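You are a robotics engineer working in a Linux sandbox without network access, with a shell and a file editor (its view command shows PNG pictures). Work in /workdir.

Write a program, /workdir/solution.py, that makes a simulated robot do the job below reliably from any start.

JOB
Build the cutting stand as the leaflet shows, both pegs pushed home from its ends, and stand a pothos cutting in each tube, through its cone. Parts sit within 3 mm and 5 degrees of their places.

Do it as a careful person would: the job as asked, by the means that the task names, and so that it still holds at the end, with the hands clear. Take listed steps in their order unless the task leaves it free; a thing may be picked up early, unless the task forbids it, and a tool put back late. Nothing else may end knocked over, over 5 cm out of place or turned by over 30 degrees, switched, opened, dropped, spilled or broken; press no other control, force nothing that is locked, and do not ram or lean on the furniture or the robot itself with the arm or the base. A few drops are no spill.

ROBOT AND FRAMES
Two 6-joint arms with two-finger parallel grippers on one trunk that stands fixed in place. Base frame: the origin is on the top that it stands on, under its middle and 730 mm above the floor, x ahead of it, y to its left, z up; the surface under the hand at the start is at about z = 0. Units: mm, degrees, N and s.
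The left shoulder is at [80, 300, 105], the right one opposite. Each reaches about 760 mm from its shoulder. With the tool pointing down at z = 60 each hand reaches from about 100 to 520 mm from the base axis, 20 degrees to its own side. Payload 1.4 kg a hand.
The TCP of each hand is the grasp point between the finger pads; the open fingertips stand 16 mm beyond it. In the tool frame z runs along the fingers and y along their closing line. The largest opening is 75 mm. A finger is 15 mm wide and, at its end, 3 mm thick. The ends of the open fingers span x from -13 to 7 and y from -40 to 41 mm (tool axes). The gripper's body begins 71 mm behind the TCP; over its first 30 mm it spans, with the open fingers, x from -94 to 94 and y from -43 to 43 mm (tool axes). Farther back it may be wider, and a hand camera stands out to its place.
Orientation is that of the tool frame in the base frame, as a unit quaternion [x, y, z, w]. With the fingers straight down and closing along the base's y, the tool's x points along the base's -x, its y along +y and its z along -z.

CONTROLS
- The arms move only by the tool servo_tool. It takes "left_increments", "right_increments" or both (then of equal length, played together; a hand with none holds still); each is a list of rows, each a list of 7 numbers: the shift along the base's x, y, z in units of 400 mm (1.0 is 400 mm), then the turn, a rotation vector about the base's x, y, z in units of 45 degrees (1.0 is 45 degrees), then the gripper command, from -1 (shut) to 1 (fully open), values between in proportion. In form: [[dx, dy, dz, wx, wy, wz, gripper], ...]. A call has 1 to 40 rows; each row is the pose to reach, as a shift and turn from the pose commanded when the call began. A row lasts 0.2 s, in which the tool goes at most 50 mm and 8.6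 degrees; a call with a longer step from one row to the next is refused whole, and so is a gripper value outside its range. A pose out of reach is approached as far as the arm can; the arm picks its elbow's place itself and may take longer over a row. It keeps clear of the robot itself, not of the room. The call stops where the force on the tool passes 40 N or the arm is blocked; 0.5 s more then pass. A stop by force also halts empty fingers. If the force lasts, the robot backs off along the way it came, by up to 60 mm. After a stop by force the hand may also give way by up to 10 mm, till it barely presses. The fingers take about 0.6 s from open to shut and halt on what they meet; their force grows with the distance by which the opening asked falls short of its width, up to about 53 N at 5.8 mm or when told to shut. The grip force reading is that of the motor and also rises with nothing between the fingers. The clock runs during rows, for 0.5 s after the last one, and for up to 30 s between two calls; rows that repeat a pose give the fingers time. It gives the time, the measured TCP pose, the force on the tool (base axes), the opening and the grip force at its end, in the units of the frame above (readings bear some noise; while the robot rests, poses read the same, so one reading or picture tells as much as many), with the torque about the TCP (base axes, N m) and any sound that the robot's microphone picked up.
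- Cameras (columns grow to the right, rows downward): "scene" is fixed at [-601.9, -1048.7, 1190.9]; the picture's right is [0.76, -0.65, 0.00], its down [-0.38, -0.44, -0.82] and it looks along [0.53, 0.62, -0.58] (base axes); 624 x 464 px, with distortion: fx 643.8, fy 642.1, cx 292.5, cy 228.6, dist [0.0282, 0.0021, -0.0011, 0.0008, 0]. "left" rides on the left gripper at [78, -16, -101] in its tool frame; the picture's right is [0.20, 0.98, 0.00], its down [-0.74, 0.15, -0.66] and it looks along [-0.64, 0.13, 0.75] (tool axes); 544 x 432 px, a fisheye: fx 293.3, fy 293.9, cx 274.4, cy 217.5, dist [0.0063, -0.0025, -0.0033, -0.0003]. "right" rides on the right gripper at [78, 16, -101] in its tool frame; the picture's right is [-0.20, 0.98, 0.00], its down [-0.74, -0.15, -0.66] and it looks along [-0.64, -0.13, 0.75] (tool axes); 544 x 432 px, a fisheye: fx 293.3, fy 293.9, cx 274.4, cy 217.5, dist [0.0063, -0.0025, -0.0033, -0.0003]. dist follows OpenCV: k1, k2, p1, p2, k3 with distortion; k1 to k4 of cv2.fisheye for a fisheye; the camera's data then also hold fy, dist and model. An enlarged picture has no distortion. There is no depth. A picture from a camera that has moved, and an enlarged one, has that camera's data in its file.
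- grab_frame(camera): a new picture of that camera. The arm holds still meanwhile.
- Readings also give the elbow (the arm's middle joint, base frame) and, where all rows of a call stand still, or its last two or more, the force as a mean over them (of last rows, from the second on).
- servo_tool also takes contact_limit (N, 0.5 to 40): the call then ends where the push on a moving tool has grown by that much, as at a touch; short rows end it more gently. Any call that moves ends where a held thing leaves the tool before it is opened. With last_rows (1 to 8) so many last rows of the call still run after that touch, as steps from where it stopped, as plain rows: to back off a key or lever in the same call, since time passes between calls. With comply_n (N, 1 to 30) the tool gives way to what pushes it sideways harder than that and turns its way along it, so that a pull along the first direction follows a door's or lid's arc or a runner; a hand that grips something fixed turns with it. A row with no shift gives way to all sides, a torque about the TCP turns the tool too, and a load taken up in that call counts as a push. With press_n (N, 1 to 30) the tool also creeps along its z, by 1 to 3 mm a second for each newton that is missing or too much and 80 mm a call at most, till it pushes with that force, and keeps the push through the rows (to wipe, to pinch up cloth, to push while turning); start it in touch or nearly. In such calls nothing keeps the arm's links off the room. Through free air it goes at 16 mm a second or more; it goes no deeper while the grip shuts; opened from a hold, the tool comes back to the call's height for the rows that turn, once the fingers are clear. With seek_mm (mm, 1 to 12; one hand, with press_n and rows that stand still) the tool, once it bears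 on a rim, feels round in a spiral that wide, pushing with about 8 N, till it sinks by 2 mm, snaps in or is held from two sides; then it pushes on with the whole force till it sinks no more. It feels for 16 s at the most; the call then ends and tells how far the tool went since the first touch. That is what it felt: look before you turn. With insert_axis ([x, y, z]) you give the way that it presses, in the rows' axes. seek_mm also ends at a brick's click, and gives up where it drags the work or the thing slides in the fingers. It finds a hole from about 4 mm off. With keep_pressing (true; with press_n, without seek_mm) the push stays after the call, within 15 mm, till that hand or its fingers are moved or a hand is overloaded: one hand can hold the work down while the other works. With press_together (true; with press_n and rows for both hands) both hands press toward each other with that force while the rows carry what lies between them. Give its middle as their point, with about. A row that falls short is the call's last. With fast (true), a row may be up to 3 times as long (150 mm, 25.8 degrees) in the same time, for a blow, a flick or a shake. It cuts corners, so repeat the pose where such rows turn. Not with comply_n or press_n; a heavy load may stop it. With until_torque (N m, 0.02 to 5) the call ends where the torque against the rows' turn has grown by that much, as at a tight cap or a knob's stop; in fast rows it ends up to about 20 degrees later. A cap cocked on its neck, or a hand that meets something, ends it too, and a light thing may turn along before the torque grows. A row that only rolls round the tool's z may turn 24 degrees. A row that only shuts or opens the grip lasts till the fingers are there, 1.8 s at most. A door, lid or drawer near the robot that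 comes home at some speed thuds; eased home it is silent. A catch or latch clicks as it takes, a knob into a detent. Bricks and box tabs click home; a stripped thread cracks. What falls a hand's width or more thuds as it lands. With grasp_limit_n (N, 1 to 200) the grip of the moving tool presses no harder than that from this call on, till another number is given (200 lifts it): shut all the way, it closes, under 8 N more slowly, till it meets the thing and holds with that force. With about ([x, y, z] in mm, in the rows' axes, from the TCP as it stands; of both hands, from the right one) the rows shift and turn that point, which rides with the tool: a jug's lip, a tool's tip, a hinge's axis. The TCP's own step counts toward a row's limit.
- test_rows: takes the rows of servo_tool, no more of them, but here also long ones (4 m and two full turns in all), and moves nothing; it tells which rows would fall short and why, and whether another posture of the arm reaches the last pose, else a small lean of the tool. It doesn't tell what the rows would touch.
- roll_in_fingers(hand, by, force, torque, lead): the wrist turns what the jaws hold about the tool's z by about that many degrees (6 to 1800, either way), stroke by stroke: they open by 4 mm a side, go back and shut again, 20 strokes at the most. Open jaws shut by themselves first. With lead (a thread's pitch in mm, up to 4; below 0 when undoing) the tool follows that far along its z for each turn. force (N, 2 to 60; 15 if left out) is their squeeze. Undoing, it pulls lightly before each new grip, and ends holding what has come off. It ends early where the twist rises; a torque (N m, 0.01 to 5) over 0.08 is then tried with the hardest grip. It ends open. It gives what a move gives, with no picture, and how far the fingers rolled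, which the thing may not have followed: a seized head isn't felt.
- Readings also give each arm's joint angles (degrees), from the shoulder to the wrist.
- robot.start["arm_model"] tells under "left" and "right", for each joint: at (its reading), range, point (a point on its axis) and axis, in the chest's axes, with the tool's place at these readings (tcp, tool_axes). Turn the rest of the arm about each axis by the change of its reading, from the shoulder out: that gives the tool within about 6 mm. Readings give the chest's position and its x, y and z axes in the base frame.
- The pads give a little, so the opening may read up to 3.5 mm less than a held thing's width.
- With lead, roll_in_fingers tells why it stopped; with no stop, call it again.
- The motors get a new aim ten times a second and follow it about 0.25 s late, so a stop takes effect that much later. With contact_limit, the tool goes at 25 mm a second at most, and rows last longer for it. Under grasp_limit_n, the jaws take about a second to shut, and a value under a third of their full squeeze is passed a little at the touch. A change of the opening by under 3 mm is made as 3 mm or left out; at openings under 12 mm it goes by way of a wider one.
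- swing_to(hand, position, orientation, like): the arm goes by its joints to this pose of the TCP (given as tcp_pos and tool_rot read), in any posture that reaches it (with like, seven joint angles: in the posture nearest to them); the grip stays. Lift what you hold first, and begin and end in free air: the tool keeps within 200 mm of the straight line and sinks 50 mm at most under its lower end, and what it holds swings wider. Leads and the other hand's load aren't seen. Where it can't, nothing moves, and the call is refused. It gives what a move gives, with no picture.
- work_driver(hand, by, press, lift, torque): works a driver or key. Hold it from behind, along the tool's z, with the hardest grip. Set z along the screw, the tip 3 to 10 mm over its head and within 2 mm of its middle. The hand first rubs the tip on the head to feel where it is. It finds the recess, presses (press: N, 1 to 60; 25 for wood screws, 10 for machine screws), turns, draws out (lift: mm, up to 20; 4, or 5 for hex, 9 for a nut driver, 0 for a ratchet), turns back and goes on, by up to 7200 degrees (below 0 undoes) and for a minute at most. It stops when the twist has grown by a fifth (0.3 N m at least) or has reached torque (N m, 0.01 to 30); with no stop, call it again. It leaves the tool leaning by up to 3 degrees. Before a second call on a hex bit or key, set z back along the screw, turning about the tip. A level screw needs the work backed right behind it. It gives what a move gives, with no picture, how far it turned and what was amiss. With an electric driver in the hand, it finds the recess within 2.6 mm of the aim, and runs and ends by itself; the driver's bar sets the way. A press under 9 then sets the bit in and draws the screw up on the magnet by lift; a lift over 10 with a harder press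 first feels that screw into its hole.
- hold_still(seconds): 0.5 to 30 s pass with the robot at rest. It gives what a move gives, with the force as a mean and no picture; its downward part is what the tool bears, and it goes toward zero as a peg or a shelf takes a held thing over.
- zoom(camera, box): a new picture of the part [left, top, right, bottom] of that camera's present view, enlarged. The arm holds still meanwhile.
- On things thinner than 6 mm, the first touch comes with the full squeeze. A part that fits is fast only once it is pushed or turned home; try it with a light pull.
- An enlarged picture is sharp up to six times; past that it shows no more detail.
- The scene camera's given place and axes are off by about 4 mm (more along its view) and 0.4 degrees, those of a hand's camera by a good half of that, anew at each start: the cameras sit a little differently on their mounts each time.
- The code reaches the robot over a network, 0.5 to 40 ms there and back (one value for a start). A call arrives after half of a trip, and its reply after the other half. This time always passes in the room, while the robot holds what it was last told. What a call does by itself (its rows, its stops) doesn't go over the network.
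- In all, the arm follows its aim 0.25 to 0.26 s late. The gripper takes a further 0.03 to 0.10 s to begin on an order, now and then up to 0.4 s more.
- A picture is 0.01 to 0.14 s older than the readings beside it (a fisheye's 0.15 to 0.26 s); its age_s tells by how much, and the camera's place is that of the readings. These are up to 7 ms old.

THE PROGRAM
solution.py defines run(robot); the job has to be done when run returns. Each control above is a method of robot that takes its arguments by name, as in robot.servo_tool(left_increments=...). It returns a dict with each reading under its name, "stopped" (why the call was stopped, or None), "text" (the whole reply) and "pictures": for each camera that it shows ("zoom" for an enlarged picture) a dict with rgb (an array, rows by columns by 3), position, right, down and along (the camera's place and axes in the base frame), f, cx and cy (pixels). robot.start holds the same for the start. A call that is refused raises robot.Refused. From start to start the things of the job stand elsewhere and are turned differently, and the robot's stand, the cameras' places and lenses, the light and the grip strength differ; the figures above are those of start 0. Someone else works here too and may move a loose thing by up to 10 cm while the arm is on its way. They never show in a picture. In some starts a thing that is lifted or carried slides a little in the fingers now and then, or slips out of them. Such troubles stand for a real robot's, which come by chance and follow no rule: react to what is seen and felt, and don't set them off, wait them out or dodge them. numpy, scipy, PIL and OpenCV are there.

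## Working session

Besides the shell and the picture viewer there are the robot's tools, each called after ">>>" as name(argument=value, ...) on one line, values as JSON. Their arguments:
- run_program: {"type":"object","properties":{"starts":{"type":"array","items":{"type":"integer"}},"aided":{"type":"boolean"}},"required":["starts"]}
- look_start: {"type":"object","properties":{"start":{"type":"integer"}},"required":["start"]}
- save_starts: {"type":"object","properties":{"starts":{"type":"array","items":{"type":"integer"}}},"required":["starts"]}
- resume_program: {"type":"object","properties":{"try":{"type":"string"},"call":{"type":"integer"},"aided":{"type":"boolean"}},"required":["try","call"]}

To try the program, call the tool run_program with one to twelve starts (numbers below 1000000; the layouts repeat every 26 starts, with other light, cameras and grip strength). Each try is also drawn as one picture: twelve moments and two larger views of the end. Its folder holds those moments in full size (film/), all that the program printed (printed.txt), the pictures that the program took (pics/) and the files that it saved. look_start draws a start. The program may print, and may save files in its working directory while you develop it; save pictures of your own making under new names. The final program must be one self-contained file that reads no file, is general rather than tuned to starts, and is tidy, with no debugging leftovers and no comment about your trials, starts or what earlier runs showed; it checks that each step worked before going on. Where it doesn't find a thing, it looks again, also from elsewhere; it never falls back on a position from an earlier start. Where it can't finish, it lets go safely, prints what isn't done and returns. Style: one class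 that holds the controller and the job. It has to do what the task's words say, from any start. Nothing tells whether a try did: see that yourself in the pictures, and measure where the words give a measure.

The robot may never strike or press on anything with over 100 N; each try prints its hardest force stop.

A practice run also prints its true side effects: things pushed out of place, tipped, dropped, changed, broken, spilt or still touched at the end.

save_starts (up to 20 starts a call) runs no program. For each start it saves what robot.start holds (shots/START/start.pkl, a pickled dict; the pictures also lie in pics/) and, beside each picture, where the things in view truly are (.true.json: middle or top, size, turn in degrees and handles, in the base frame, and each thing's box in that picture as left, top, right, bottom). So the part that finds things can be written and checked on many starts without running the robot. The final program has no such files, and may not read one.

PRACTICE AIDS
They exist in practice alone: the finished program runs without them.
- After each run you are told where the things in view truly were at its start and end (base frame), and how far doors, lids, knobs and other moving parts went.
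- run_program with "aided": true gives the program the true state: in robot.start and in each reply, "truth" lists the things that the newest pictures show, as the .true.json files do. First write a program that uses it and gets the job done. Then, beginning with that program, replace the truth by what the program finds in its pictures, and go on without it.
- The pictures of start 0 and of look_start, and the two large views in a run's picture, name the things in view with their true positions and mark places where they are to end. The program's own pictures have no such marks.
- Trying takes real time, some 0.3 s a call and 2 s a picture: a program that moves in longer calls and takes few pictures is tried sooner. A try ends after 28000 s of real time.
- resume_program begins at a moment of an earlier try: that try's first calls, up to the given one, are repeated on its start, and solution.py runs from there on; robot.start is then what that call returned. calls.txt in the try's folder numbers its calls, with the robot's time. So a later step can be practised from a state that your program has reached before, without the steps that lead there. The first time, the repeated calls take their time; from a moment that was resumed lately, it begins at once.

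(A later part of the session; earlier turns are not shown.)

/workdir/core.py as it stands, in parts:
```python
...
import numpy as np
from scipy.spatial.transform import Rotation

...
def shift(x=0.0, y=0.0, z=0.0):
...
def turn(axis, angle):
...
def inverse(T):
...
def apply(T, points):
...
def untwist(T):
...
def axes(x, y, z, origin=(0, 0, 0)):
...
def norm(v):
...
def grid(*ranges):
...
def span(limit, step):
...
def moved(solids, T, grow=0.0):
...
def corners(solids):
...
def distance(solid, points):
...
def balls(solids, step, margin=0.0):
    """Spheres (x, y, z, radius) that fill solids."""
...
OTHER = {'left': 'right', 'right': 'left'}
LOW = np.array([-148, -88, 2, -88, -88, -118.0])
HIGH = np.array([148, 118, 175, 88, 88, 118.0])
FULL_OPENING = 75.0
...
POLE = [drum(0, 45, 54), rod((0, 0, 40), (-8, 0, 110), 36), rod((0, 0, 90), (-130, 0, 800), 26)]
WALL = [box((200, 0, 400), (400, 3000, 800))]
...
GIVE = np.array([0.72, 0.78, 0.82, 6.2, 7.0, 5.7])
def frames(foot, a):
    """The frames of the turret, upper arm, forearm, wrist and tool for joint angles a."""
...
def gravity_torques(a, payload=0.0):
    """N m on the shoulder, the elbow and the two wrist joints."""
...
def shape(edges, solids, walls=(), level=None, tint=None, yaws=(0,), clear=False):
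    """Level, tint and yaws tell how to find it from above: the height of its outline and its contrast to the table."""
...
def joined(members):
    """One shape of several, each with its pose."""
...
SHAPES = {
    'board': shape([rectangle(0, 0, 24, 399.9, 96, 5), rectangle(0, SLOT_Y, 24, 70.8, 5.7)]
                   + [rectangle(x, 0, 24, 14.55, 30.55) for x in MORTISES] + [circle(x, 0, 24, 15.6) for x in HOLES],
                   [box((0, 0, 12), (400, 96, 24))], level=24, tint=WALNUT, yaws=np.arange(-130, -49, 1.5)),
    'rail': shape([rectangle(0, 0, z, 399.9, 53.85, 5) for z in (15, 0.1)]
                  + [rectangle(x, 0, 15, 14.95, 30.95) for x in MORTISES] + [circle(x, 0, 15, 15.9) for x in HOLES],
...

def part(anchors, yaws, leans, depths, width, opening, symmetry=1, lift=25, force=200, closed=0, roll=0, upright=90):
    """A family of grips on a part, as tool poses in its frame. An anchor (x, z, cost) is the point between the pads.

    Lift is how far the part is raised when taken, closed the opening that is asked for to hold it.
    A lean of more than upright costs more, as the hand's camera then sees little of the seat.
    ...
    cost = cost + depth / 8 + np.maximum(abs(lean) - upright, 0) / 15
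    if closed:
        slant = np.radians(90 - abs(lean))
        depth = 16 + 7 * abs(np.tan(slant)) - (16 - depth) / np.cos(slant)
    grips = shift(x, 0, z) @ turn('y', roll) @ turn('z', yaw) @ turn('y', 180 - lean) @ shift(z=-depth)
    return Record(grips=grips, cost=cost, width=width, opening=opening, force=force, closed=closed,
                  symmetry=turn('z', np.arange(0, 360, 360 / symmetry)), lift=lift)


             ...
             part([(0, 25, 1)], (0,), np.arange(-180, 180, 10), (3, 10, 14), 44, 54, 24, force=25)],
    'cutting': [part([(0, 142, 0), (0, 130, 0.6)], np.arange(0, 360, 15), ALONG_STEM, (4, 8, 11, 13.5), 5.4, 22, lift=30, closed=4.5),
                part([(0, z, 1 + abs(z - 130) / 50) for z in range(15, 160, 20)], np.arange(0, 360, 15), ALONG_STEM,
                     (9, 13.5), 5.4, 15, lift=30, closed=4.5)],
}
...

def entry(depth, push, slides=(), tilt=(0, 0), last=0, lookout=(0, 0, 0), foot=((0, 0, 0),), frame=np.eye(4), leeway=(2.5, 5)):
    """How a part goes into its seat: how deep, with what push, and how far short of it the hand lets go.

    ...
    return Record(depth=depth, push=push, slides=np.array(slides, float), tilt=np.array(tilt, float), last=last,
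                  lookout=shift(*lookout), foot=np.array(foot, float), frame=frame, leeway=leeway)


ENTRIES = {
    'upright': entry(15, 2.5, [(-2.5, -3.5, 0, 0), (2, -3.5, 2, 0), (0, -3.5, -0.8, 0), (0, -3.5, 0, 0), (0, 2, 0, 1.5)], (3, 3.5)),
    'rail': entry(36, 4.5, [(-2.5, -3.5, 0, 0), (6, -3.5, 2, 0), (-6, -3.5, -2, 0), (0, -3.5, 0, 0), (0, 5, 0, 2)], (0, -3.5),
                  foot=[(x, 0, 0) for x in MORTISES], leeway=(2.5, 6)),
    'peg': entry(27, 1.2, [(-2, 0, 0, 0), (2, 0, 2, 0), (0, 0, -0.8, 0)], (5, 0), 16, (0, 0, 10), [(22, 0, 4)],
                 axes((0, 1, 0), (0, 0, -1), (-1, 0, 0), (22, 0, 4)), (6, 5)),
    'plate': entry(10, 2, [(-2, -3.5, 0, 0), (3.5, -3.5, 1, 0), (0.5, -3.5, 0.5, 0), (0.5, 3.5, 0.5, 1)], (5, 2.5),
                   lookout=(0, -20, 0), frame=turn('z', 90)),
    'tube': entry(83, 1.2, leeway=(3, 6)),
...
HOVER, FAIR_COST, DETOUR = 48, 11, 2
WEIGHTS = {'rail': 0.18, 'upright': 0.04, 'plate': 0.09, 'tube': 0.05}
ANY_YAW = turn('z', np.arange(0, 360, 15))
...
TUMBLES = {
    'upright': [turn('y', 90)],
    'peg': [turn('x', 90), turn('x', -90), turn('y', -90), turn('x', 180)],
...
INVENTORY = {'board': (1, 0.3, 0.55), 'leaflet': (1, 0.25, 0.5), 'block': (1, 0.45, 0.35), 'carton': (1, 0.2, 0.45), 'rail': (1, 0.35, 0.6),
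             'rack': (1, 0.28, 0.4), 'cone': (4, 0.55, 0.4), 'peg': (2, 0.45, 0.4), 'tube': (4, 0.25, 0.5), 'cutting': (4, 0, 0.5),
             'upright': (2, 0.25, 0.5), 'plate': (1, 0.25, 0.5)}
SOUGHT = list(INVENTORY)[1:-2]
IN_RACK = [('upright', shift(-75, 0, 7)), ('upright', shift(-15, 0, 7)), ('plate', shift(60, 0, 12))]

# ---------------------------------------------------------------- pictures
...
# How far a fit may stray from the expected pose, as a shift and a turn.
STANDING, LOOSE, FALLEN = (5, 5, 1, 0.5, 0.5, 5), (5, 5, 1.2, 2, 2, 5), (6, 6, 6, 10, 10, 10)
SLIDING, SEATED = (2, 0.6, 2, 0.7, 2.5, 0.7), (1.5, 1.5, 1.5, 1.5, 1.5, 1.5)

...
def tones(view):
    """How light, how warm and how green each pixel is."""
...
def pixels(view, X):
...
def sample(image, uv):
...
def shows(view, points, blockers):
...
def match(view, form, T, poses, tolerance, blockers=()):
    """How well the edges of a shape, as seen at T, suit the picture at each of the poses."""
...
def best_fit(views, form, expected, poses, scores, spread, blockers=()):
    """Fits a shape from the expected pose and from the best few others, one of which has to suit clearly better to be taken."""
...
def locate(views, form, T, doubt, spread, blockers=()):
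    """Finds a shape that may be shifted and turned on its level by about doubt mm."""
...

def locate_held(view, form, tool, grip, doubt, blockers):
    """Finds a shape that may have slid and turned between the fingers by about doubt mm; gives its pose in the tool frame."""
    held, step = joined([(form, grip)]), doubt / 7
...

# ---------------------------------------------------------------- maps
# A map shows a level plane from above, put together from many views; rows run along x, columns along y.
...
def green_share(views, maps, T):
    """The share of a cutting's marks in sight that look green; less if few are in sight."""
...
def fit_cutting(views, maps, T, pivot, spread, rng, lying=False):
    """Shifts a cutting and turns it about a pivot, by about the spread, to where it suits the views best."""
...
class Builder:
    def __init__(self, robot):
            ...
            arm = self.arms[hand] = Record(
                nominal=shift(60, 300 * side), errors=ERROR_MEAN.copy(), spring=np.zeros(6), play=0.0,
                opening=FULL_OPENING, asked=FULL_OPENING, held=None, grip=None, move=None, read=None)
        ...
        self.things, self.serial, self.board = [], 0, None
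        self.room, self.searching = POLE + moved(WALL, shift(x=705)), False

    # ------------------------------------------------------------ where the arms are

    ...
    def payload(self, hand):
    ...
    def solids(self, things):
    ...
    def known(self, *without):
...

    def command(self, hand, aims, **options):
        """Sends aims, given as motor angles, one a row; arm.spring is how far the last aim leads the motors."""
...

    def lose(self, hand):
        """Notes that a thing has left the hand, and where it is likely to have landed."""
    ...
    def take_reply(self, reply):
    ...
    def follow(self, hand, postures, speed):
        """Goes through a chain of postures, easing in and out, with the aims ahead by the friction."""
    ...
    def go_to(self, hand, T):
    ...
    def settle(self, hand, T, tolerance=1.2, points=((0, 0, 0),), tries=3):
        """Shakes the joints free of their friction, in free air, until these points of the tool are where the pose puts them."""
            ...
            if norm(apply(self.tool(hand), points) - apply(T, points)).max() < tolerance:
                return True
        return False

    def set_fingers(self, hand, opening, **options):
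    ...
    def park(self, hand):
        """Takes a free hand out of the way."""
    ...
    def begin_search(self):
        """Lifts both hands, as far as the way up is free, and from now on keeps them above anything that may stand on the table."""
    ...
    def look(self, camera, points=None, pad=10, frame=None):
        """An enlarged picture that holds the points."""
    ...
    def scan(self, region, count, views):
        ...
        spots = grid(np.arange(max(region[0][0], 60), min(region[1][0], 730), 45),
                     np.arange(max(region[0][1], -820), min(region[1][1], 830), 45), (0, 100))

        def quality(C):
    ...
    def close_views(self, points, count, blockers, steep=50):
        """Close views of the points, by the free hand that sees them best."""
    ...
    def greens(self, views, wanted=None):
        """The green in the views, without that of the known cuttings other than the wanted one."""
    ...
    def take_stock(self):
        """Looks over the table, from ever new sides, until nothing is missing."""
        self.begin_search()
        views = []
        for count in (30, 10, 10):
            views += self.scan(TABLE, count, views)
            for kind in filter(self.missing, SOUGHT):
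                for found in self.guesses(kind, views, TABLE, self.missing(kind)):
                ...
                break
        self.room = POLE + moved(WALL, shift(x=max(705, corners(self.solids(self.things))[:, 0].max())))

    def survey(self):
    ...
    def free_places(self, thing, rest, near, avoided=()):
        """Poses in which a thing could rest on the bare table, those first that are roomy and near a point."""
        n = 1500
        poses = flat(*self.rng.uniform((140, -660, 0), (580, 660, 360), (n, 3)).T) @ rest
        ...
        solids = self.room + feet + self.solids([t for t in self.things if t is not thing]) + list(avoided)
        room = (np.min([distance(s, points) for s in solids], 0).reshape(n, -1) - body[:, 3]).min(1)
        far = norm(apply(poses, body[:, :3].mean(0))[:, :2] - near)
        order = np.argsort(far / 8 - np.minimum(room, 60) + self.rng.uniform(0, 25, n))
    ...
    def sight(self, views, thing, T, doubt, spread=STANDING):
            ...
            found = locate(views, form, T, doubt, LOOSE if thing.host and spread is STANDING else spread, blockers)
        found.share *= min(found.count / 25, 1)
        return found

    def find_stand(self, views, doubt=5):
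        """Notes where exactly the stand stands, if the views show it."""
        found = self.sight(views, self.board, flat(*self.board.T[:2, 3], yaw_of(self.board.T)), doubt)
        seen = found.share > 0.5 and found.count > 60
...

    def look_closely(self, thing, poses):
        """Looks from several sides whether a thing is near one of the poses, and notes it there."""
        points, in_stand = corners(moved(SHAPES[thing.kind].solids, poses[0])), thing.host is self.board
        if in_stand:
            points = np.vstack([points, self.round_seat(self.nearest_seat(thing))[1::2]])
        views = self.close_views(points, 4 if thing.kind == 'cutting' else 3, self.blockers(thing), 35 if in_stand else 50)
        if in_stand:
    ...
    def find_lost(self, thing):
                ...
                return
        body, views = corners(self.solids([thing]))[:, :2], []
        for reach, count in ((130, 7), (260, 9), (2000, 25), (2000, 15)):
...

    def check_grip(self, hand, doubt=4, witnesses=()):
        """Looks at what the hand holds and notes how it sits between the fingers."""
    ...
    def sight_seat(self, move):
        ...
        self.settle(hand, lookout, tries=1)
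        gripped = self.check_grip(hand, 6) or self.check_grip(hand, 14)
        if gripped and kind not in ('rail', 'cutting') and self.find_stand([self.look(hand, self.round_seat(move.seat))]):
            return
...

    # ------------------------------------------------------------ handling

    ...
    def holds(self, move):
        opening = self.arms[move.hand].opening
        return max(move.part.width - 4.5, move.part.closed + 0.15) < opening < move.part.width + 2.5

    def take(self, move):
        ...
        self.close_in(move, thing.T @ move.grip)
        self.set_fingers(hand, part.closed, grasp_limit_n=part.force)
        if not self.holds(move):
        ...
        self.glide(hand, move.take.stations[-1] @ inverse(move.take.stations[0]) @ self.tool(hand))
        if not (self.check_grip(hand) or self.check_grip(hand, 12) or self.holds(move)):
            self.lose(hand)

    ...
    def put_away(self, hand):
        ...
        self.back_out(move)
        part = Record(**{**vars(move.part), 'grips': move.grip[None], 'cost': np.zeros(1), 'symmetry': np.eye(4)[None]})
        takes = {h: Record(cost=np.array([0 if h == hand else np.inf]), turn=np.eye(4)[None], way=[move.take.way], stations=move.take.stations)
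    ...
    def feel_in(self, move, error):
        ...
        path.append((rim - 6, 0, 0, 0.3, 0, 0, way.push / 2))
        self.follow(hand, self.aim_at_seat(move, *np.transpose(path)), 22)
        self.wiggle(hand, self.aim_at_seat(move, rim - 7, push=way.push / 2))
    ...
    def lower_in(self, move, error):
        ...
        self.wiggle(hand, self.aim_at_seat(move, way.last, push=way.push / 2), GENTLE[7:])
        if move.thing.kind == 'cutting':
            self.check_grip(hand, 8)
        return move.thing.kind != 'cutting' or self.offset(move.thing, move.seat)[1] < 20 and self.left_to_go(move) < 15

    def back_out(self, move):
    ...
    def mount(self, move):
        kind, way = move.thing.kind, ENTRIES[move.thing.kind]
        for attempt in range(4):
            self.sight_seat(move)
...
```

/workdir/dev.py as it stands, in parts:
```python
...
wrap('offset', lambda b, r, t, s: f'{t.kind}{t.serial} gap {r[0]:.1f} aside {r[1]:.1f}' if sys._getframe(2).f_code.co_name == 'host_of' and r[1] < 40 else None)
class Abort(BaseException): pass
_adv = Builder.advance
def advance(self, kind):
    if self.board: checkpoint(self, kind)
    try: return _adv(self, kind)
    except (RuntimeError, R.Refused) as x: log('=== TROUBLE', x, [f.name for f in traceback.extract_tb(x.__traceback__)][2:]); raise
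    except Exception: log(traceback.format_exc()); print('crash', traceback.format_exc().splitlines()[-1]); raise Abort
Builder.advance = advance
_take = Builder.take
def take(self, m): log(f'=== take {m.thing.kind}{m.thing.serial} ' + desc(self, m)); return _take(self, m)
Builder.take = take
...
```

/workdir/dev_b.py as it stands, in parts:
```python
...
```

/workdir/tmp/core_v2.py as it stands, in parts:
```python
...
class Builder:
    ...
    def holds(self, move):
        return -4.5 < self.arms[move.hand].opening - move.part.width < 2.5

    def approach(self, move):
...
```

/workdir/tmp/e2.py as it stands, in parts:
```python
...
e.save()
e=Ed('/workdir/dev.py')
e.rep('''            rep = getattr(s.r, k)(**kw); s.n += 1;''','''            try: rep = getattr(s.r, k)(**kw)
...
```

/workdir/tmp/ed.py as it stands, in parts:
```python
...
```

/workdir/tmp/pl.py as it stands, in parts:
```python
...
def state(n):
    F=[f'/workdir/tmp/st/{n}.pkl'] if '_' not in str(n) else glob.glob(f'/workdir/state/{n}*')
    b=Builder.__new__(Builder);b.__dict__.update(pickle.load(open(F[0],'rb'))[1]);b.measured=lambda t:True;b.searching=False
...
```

```bash
cd /workdir; cp core.py tmp/core_v4.py; cat > tmp/e1.py <<'EOF'
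import sys; sys.path.insert(0,'/workdir/tmp')
from ed import Ed
e=Ed()
# 1 cutting grip
e.rep("lift=25, force=200, closed=0, roll=0, upright=90):","lift=25, force=200, thin=False, roll=0, upright=90):")
e.rep("Lift is how far the part is raised when taken, closed the opening that is asked for to hold it.","Lift is how far the part is raised when taken. A thin part is taken so that both corners of the pads cover it.")
e.rep("    if closed:\n        slant","    if thin:\n        slant")
e.rep("opening=opening, force=force, closed=closed,","opening=opening, force=force,")
e.rep("(4, 8, 11, 13.5), 5.4, 22, lift=30, closed=4.5)","(4, 8, 11, 13.5), 6, 22, 1, 30, 7, True)")
e.rep("(9, 13.5), 5.4, 15, lift=30, closed=4.5)","(9, 13.5), 6, 15, 1, 30, 7, True)")
e.rep("""        opening = self.arms[move.hand].opening
        return max(move.part.width - 4.5, move.part.closed + 0.15) < opening < move.part.width + 2.5
""","""        return -4.5 < self.arms[move.hand].opening - move.part.width < 2.5
""")
e.rep("self.set_fingers(hand, part.closed, grasp_limit_n=part.force)","self.set_fingers(hand, 0, grasp_limit_n=part.force)")
# 3 feed forward
e.rep("spring=np.zeros(6), play=0.0,","spring=np.zeros(6), bearing=np.zeros(6), play=0.0,")
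e.cut("    def command(self, hand, aims, **options):","    def lose(self, hand):",'''    def bearing(self, hand, a):
        """How far the aims have to lead the motors to bear the held thing."""
        out = np.zeros(np.shape(a))
        out[..., 1:5] = GIVE[1:5] * (gravity_torques(a) - gravity_torques(a, self.payload(hand)))
        return out

    def command(self, hand, aims, **options):
        """Sends aims, given as motor angles, one a row; arm.spring is how far the last aim leads the motors besides the bearing."""
        arm = self.arms[hand]
        chain = np.vstack([arm.read + arm.spring + arm.bearing, np.clip(aims + self.bearing(hand, aims), LOW - 1, HIGH + 1)])
        poses = frames(arm.nominal, chain)[-1]
        steps = untwist(inverse(poses[:-1]) @ poses[1:])
        counts = np.maximum(norm(steps[:, :3]) / 47, norm(steps[:, 3:]) / 8.2).astype(int) + 1
        chain = np.vstack([np.linspace(a, b, n + 1)[1:] for a, b, n in zip(chain, chain[1:], counts)])
        stopped = None
        while len(chain) and not stopped:
            start, poses = frames(arm.nominal, arm.read + arm.spring + arm.bearing)[-1], frames(arm.nominal, chain[:40])[-1]
            turns = untwist(poses @ inverse(start))[:, 3:]
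            count = 1 + np.cumprod(norm(np.diff(turns, axis=0)) < 8.5).sum()
            rows = np.c_[(poses - start)[:, :3, 3] / 400, turns / 45, np.full(len(poses), 2 * arm.asked / FULL_OPENING - 1)]
            self.take_reply(self.robot.servo_tool(**{hand + '_increments': rows[:count].tolist()}, **options))
            stopped = self.reply['stopped']
            arm.bearing = self.bearing(hand, arm.read) * (not stopped)
            arm.spring, chain = (chain[count - 1] - arm.read - arm.bearing) * (not stopped), chain[count:]
            slipped = 'left the tool' in (stopped or '')
            if arm.held and (slipped or arm.opening < 1.5):
                self.lose(hand)
            if stopped and not slipped:
                raise RuntimeError(f'the {hand} arm was stopped: {stopped}')

''')
e.rep("'plate': 0.09, 'tube': 0.05}","'plate': 0.09, 'tube': 0.05, 'cone': 0.025}")
# 4 plate
e.rep("""    'plate': entry(10, 2, [(-2, -3.5, 0, 0), (3.5, -3.5, 1, 0), (0.5, -3.5, 0.5, 0), (0.5, 3.5, 0.5, 1)], (5, 2.5),
                   lookout=(0, -20, 0), frame=turn('z', 90)),""","""    'plate': entry(10, 2, [(-4, -3.5, 0, 0), (4, -3.5, 1.5, 0), (0.5, -3.5, 0.3, 0), (0.5, 3.5, 0.3, 1)], (5, 2.5),
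                   lookout=(0, -22, 5), frame=turn('z', 90), speed=9),""")
e.rep("frame=np.eye(4), leeway=(2.5, 5)):","frame=np.eye(4), leeway=(2.5, 5), speed=20):")
e.rep("frame=frame, leeway=leeway)","frame=frame, leeway=leeway, speed=speed)")
e.rep("self.follow(hand, self.aim_at_seat(move, *np.transpose(path)), 22)","self.follow(hand, self.aim_at_seat(move, *np.transpose(path)), way.speed)")
e.rep("(5, 5, 1.2, 2, 2, 5), (6, 6, 6, 10, 10, 10)","(5, 5, 1.2, 2, 2, 1.5), (6, 6, 6, 10, 10, 10)")
e.rep("SLIDING, SEATED = (2, 0.6, 2, 0.7, 2.5, 0.7), (1.5, 1.5, 1.5, 1.5, 1.5, 1.5)","SLIDING, SWIVELLING, SEATED = (2, 0.6, 2, 0.7, 2.5, 0.7), (2, 0.6, 2, 0.7, 2.5, 4), (1.5, 1.5, 1.5, 1.5, 1.5, 1.5)")
e.cut("def locate_held(","# ---------------------------------------------------------------- maps",'''def locate_held(view, form, tool, grip, doubt, spread, blockers):
    """Finds a shape that may have slid and turned between the fingers by about doubt mm; gives its pose in the tool frame."""
    pads = turn('y', np.degrees(np.arctan2(grip[0, 2], grip[2, 2])))
    held, T, step = joined([(form, inverse(pads) @ grip)]), tool @ pads, doubt / 7
    x, z, angle = grid(span(doubt, step), span(doubt, step), span(doubt, step * 1.4)).T
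    poses = T @ shift(x, 0, z) @ turn('y', angle)
    found = best_fit([view], held, T, poses, match(view, held, T, poses, max(3, step * view.f / 150), blockers), spread, blockers)
    found.T = inverse(tool) @ found.T @ inverse(pads) @ grip
    found.share *= min(found.count / 40, 1)
    return found


def warmth(views, form, T, blockers):
    """How warm the colour is where the views would show a shape."""
    points = apply(T, balls(form.solids, 5)[:, :3])
    values = np.concatenate([sample(tones(v), pixels(v, apply(inverse(v.C), points)))[shows(v, points, blockers), 1] for v in views])
    return np.median(values) if len(values) else 0.0


''')
e.cut("    def check_grip(self, hand","    # ------------------------------------------------------------ handling",'''    def sight_cutting_in_hand(self, hand, views, spread):
        """The held cutting's pose in the tool frame, and how well the views bear that out."""
        thing, tool = self.arms[hand].held, self.tool(hand)
        pivot = axes(np.cross(tool[:3, 1], thing.T[:3, 2]), tool[:3, 1], thing.T[:3, 2], tool[:3, 3])
        maps = self.greens(views, thing)
        T = fit_cutting(views, maps, thing.T, pivot, np.array(spread), self.rng)[0]
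        return Record(T=inverse(tool) @ T, share=green_share(views, maps, T) - 0.15)

    def note_grip(self, hand, found):
        arm = self.arms[hand]
        if found.share > 0.45:
            arm.grip, arm.held.T = found.T, self.tool(hand) @ found.T
        return found.share > 0.45

    def check_grip(self, hand):
        """Looks at what the hand holds and notes how it sits between the fingers; of a cutting, this tells only that it is there."""
        arm, tool = self.arms[hand], self.tool(hand)
        thing, form, blockers = arm.held, SHAPES[arm.held.kind], self.blockers(arm.held)
        body, spread = corners(self.solids([thing])), SWIVELLING if thing.kind == 'plate' else SLIDING
        view = self.look(hand, body, 12)
        if thing.kind == 'cutting':
            return self.sight_cutting_in_hand(hand, [view], (1, 0.5, 4, 0.5, 10, 12)).share > 0.45
        fits = [locate_held(view, form, tool, arm.grip, 6, spread, blockers)]
        if fits[0].share < 0.7:
            view = self.look(hand, np.vstack([body, body - (0, 0, 50)]), 20)
            for slid in (0, 18, 36, 54):
                grip = shift(*-slid * tool[2, :3] * (1, 0, 1)) @ arm.grip
                fits.append(locate_held(view, form, tool, grip, 13, spread, blockers))
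                fits[-1].share -= 0.04 + slid / 600
                if min(distance(s, np.zeros((1, 3))) for s in moved(form.solids, fits[-1].T)) > 16:
                    fits.pop()
        return self.note_grip(hand, max(fits, key=lambda found: found.share))

    def witness_grip(self, hand, views):
        """Notes how a thing sits between the fingers, as the other hand's views show it."""
        thing = self.arms[hand].held
        if thing.kind == 'cutting':
            return any(self.note_grip(hand, self.sight_cutting_in_hand(hand, views, spread)) for spread in ((3, 3, 4, 3, 7, 14), (4, 4, 14, 5, 25, 50)))
        found = locate(views, SHAPES[thing.kind], thing.T, 6, SEATED, self.blockers(thing))
        return self.note_grip(hand, Record(T=inverse(self.tool(hand)) @ found.T, share=found.share * min(found.count / 40, 1)))

    def sight_seat(self, move):
        """Measures the held part and the stand; where the hand's own camera cannot see both, the other hand's does."""
        hand, kind, way = move.hand, move.thing.kind, ENTRIES[move.thing.kind]
        lookout = self.board.T @ way.lookout @ inverse(self.board.T) @ self.tool(hand, self.aim_at_seat(move, way.depth + 12))
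        self.go_to(hand, lookout)
        self.settle(hand, lookout, tries=1)
        gripped = kind != 'cutting' and self.check_grip(hand)
        if gripped and kind != 'rail' and self.find_stand([self.look(hand, self.round_seat(move.seat))]):
            return
        points = np.vstack([corners(self.solids([move.thing])), self.round_seat(move.seat)[1::2]])
        for _ in range(2):
            views = self.close_views(points, 3, self.blockers(move.thing), 35)
            gripped, stands = self.witness_grip(hand, views) or gripped, self.find_stand(views)
            if gripped and stands:
                break
        self.park(OTHER[hand])
        if not stands:
            self.board.lost = True
            raise RuntimeError('the stand is not where it was')
        if not gripped:
            raise RuntimeError(f'the {kind} cannot be seen in the hand')

''')
e.rep("if not (self.check_grip(hand) or self.check_grip(hand, 12) or self.holds(move)):","if not (self.check_grip(hand) or self.holds(move)):")
e.rep("                self.check_grip(hand, 6)\n","                self.check_grip(hand)\n")
e.rep("""        if move.thing.kind == 'cutting':
            self.check_grip(hand, 8)
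        return move.thing.kind != 'cutting' or self.offset(move.thing, move.seat)[1] < 20 and self.left_to_go(move) < 15
""","        return True\n")
e.rep("for attempt in range(4):","for attempt in range(8):")
e.rep("'grips': move.grip[None],","'grips': inverse(arm.grip)[None],")
e.rep("    'upright': [turn('y', 90)],","    'upright': [turn('y', 90), turn('x', 90)],")
# 6 table
e.rep("from scipy.spatial.transform import Rotation","from scipy.spatial import ConvexHull\nfrom scipy.spatial.transform import Rotation")
e.rep("        self.room, self.searching = POLE + moved(WALL, shift(x=705)), False\n","        self.room, self.searching = POLE + moved(WALL, shift(x=705)), False\n        self.tabletop = grid((60,), (-330, 330))\n")
e.rep("""        self.room = POLE + moved(WALL, shift(x=max(705, corners(self.solids(self.things))[:, 0].max())))
""","""        self.tabletop = np.vstack([self.tabletop, corners(self.solids(self.things))[:, :2]])
        self.room = POLE + moved(WALL, shift(x=max(705, self.tabletop[:, 0].max())))
""")
e.rep('''"""Poses in which a thing could rest on the bare table, those first that are roomy and near a point."""
        n = 1500''','''"""Poses in which a thing could rest on the bare table, amid where things were found; those first that are roomy and near a point."""
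        n = 2000''')
e.rep("""        room = (np.min([distance(s, points) for s in solids], 0).reshape(n, -1) - body[:, 3]).min(1)
""","""        rim = ConvexHull(self.tabletop).equations
        inside = 30 - (points[:, :2] @ rim[:, :2].T + rim[:, 2]).max(1)
        room = (np.min([inside] + [distance(s, points) for s in solids], 0).reshape(n, -1) - body[:, 3]).min(1)
""")
# 7 ghosts
e.rep("""        found.share *= min(found.count / 25, 1)
        return found

    def find_stand""","""        found.share *= min(found.count / 25, 1)
        if thing.kind in WARMTHS and not thing.host and warmth(views, form, found.T, blockers) < WARMTHS[thing.kind]:
            found.share /= 2
        return found

    def find_stand""")
e.rep("SOUGHT = list(INVENTORY)[1:-2]\n","SOUGHT = list(INVENTORY)[1:-2]\nWARMTHS = {'upright': 0.12, 'rail': 0.12, 'peg': 0.22, 'plate': 0.3}\n")
e.rep('''    def look_closely(self, thing, poses):
        """Looks from several sides whether a thing is near one of the poses, and notes it there."""''','''    def look_closely(self, thing, poses, album=None):
        """Looks from several sides whether a thing is near one of the poses, and notes it there; the album keeps the views."""''')
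e.rep("""        if in_stand:
            self.find_stand(views)
        fits =""","""        if album is not None:
            album += views
        if in_stand:
            self.find_stand(views)
        fits =""")
e.rep("""        self.begin_search()
        if self.look_closely(thing, [thing.T]):
            return
""","""        self.begin_search()
        views = []
        if self.look_closely(thing, [thing.T], views):
            return
""")
e.rep("body, views = corners(self.solids([thing]))[:, :2], []","body = corners(self.solids([thing]))[:, :2]")
e.rep("""min(region[1][1], 830), 45), (0, 100))
""","""min(region[1][1], 830), 45), (0, 100.0))
        for solid in self.solids([t for t in self.known() if t is self.board]):
            spots[distance(solid, spots) <= 0, 2] = 26
""")
e.save()
EOF
python3 tmp/e1.py && python3 - <<'EOF'
import re
s=open('/workdir/dev.py').read()
s=s.replace("""def locate_held(view, form, tool, grip, doubt, blockers):
    r = _held(view, form, tool, grip, doubt, blockers);""","""def locate_held(view, form, tool, grip, doubt, spread, blockers):
    r = _held(view, form, tool, grip, doubt, spread, blockers);""")
s=s.replace("""    except (RuntimeError, R.Refused) as x: log('=== TROUBLE', x, [f.name for f in traceback.extract_tb(x.__traceback__)][2:]); raise
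""","""    except (RuntimeError, R.Refused) as x:
        log('=== TROUBLE', x, [f.name for f in traceback.extract_tb(x.__traceback__)][2:]); TROUBLES.append(str(x))
        if len(TROUBLES) >= MAXTROUBLE or TROUBLES.count(str(x)) >= 3: print('abort:', TROUBLES); raise Abort
        raise
""")
s=s.replace("class Abort(BaseException): pass\n","class Abort(BaseException): pass\nTROUBLES = []; MAXTROUBLE = 6; MAXTIME = 4500\n")
s=s.replace("    if self.board: checkpoint(self, kind)\n","    if self.board: checkpoint(self, kind)\n    if time.time() - T0 > MAXTIME: print('abort: time'); raise Abort\n")
s+="""_wa = warmth
def warmth(views, form, T, blockers):
    r = _wa(views, form, T, blockers); log('warmth', f'{r:.2f}'); return r
"""
open('/workdir/dev.py','w').write(s)
EOF
./mk.sh dev.py dev_b.py; cat tmp/pl.py; cat tmp/all.sh; nproc; free -g
```

```text
import time,os
os.environ['OMP_NUM_THREADS']='1'
from ds import *
np.set_printoptions(precision=1)
def state(n):
    F=[f'/workdir/tmp/st/{n}.pkl'] if '_' not in str(n) else glob.glob(f'/workdir/state/{n}*')
    b=Builder.__new__(Builder);b.__dict__.update(pickle.load(open(F[0],'rb'))[1]);b.measured=lambda t:True;b.searching=False
    for t in b.things:
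        t.moves=getattr(t,'moves',0);t.lost=getattr(t,'lost',False)
        if t.kind=='cutting': t.T=shift(z=max(2.7-apply(t.T,CUTTING_OUTLINE[:2])[:,2].min(),0))@t.T
    return b
def desc(b,m):
    if m is None: return 'NONE'
    G=m.grip;f=[i for i,p in enumerate(GRIPS[m.thing.kind]) if p is m.part][0]
    return f"{m.thing.kind[:3]}{m.thing.serial}({m.thing.T[0,3]:.0f},{m.thing.T[1,3]:.0f}) {m.hand[0]}{f} c{m.cost:.0f} L{np.degrees(np.arccos(-G[2,2])):.0f}"+('' if m.seat is not None else '>({:.0f},{:.0f})'.format(*m.leave.stations[0][:2,3]))
def draw_map(b,name='/workdir/tmp/o.png',k=1):
    im=np.full((800*k,1600*k,3),255,np.uint8)
    def px(P): return np.c_[(800-P[:,1])*k,(760-P[:,0])*k].astype(np.int32)
    for a in b.arms.values(): cv2.circle(im,tuple(px(a.foot[None,:3,3])[0].tolist()),50*k,(0,0,0),1)
    for t in b.things:
        for s in b.solids([t]): cv2.polylines(im,[cv2.convexHull(px(corners([s])))],True,(0,140,0) if t.kind=='cutting' else (0,0,200),1)
        cv2.putText(im,f'{t.kind[:2]}{t.serial}',tuple(px(t.T[None,:3,3])[0].tolist()),0,.5*k,(200,0,0))
    if name: cv2.imwrite(name,im)
    return im
def simulate(n,verbose=False,b=None):
    b=b or state(n);t0=time.time();out=[];worst=0
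    for kind,seats in STEPS.items():
        for it in range(len(seats)+8):
            free=b.free_seats(kind)
            if not free or not b.loose(kind): break
            t1=time.time();m=b.next_move(kind,free);worst=max(worst,time.time()-t1)
            if not m: pickle.dump((0,{k:v for k,v in b.__dict__.items() if k!='measured'}),open(f'/workdir/tmp/st/{n}s.pkl','wb'));return out+[f'STUCK {kind} '+str([(t.serial,t.T[:3,3].round().tolist()) for t in b.loose(kind)])],b
            if verbose or m.seat is None or m.cost>FAIR_COST: out.append(desc(b,m))
            t=m.thing
            if m.seat is None:
                t.T=shift(*b.rng.normal(size=2)*2,-2.3*(t.kind=='cutting'))@m.leave.stations[0]@m.turn;t.host=None;t.moves+=1
            else:
                t.T=b.board.T@m.seat@m.turn;t.seat=m.seat;t.host=b.board
                if kind=='cutting': t.T=t.T@shift(z=92)@turn('x',-7)@shift(z=-92)
        else: return out+['LOOP '+kind],b
    return out+[f'ok {time.time()-t0:.0f}s worst {worst:.0f}s'],b
if __name__=='__main__':
    for n in sys.argv[1:]:
        if n!='-v': print(n,' | '.join(simulate(n,'-v' in sys.argv)[0]),flush=True)
cd /workdir/tmp; (timeout 560 python3 pl.py 0 1 2 3 4 5 6 7 8 9 10 11 12 > a.txt 2>&1 & timeout 560 python3 pl.py 13 14 15 16 17 18 19 20 22 23 24 25 > b.txt 2>&1; wait) ; cat a.txt b.txt | cut -c1-400
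2
               total        used        free      shared  buff/cache   available
Mem:               3           0           3           0           0           3
Swap:              0           0           0
```

```bash
cd /workdir; python3 - <<'EOF'
s=open('tmp/pl.py').read()
s=s.replace("    return b\ndef desc","""    if not hasattr(b,'tabletop'): b.tabletop=np.vstack([grid((60,),(-330,330)),corners(b.solids(b.things))[:,:2]])
    for a in b.arms.values(): a.bearing=np.zeros(6)
    return b
def desc""",1)
open('tmp/pl.py','w').write(s)
EOF
cat tmp/ds.py | head -30; cd tmp; (nice -n 19 python3 pl.py 0 1 2 3 4 5 6 7 8 9 10 11 12 13 14 15 16 17 18 19 20 22 23 24 25 > plan_all.txt 2>&1 &) ; sleep 20; cat plan_all.txt
```

```text
import sys,pickle,cv2,numpy as np,glob
sys.path.insert(0,'/workdir')
from core import *
np.set_printoptions(precision=2,suppress=True,linewidth=170)
def load(n,run=None):
    f=sorted(glob.glob(f'/workdir/runs/{run or "*"}_start{n}/data.pkl'))[-1]
    d=pickle.load(open(f,'rb'));V=[]
    for t,v in d['views']:
        rgb=cv2.imdecode(v['rgb'],1)
        w=make_view(dict(rgb=rgb,f=v['f'],cx=v['centre'][0],cy=v['centre'][1]),v['C'],v['blockers']);w.tag=t;w.rgb=rgb;V.append(w)
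    d['views']=V
    t=[t for t in d['truth'] if 'board' in t['name']][0]
    d['fix']=d['board']@inverse(flat(*t['centre'][:2],t['yaw']))
    for t in d['truth']: t['T']=d['fix']@flat(*t['centre'][:2],t['yaw'])
    return d
def sheet(ims,cols=6,size=320,name='/workdir/tmp/o.png'):
    ims=[cv2.resize(i,(size,size),interpolation=cv2.INTER_AREA) for i in ims]
    while len(ims)%cols: ims.append(ims[0]*0)
    cv2.imwrite(name,np.vstack([np.hstack(ims[i:i+cols]) for i in range(0,len(ims),cols)])[...,::-1])
def upright(v):
    "picture turned so that up is up"
    u=v.C[2,:2];k=int(np.round(np.arctan2(u[0],-u[1])/np.pi*2))%4
    return np.ascontiguousarray(np.rot90(v.rgb,k))
def draw(v,form,T,blockers=(),col=(255,0,0),im=None,gap=5):
    im=v.rgb.copy() if im is None else im
    for p in visible_edges(v,form,T,blockers,gap)[1]: cv2.circle(im,(int(p[0]*16+.5),int(p[1]*16+.5)),10,col,-1,cv2.LINE_AA,4)
    return im
def rect(v,T,ur,vr,s=6,g=10):
    "plane z=0 of T; u right, v up"
    u=np.arange(ur[0],ur[1],1/s);w=np.arange(vr[1],vr[0],-1/s)
```

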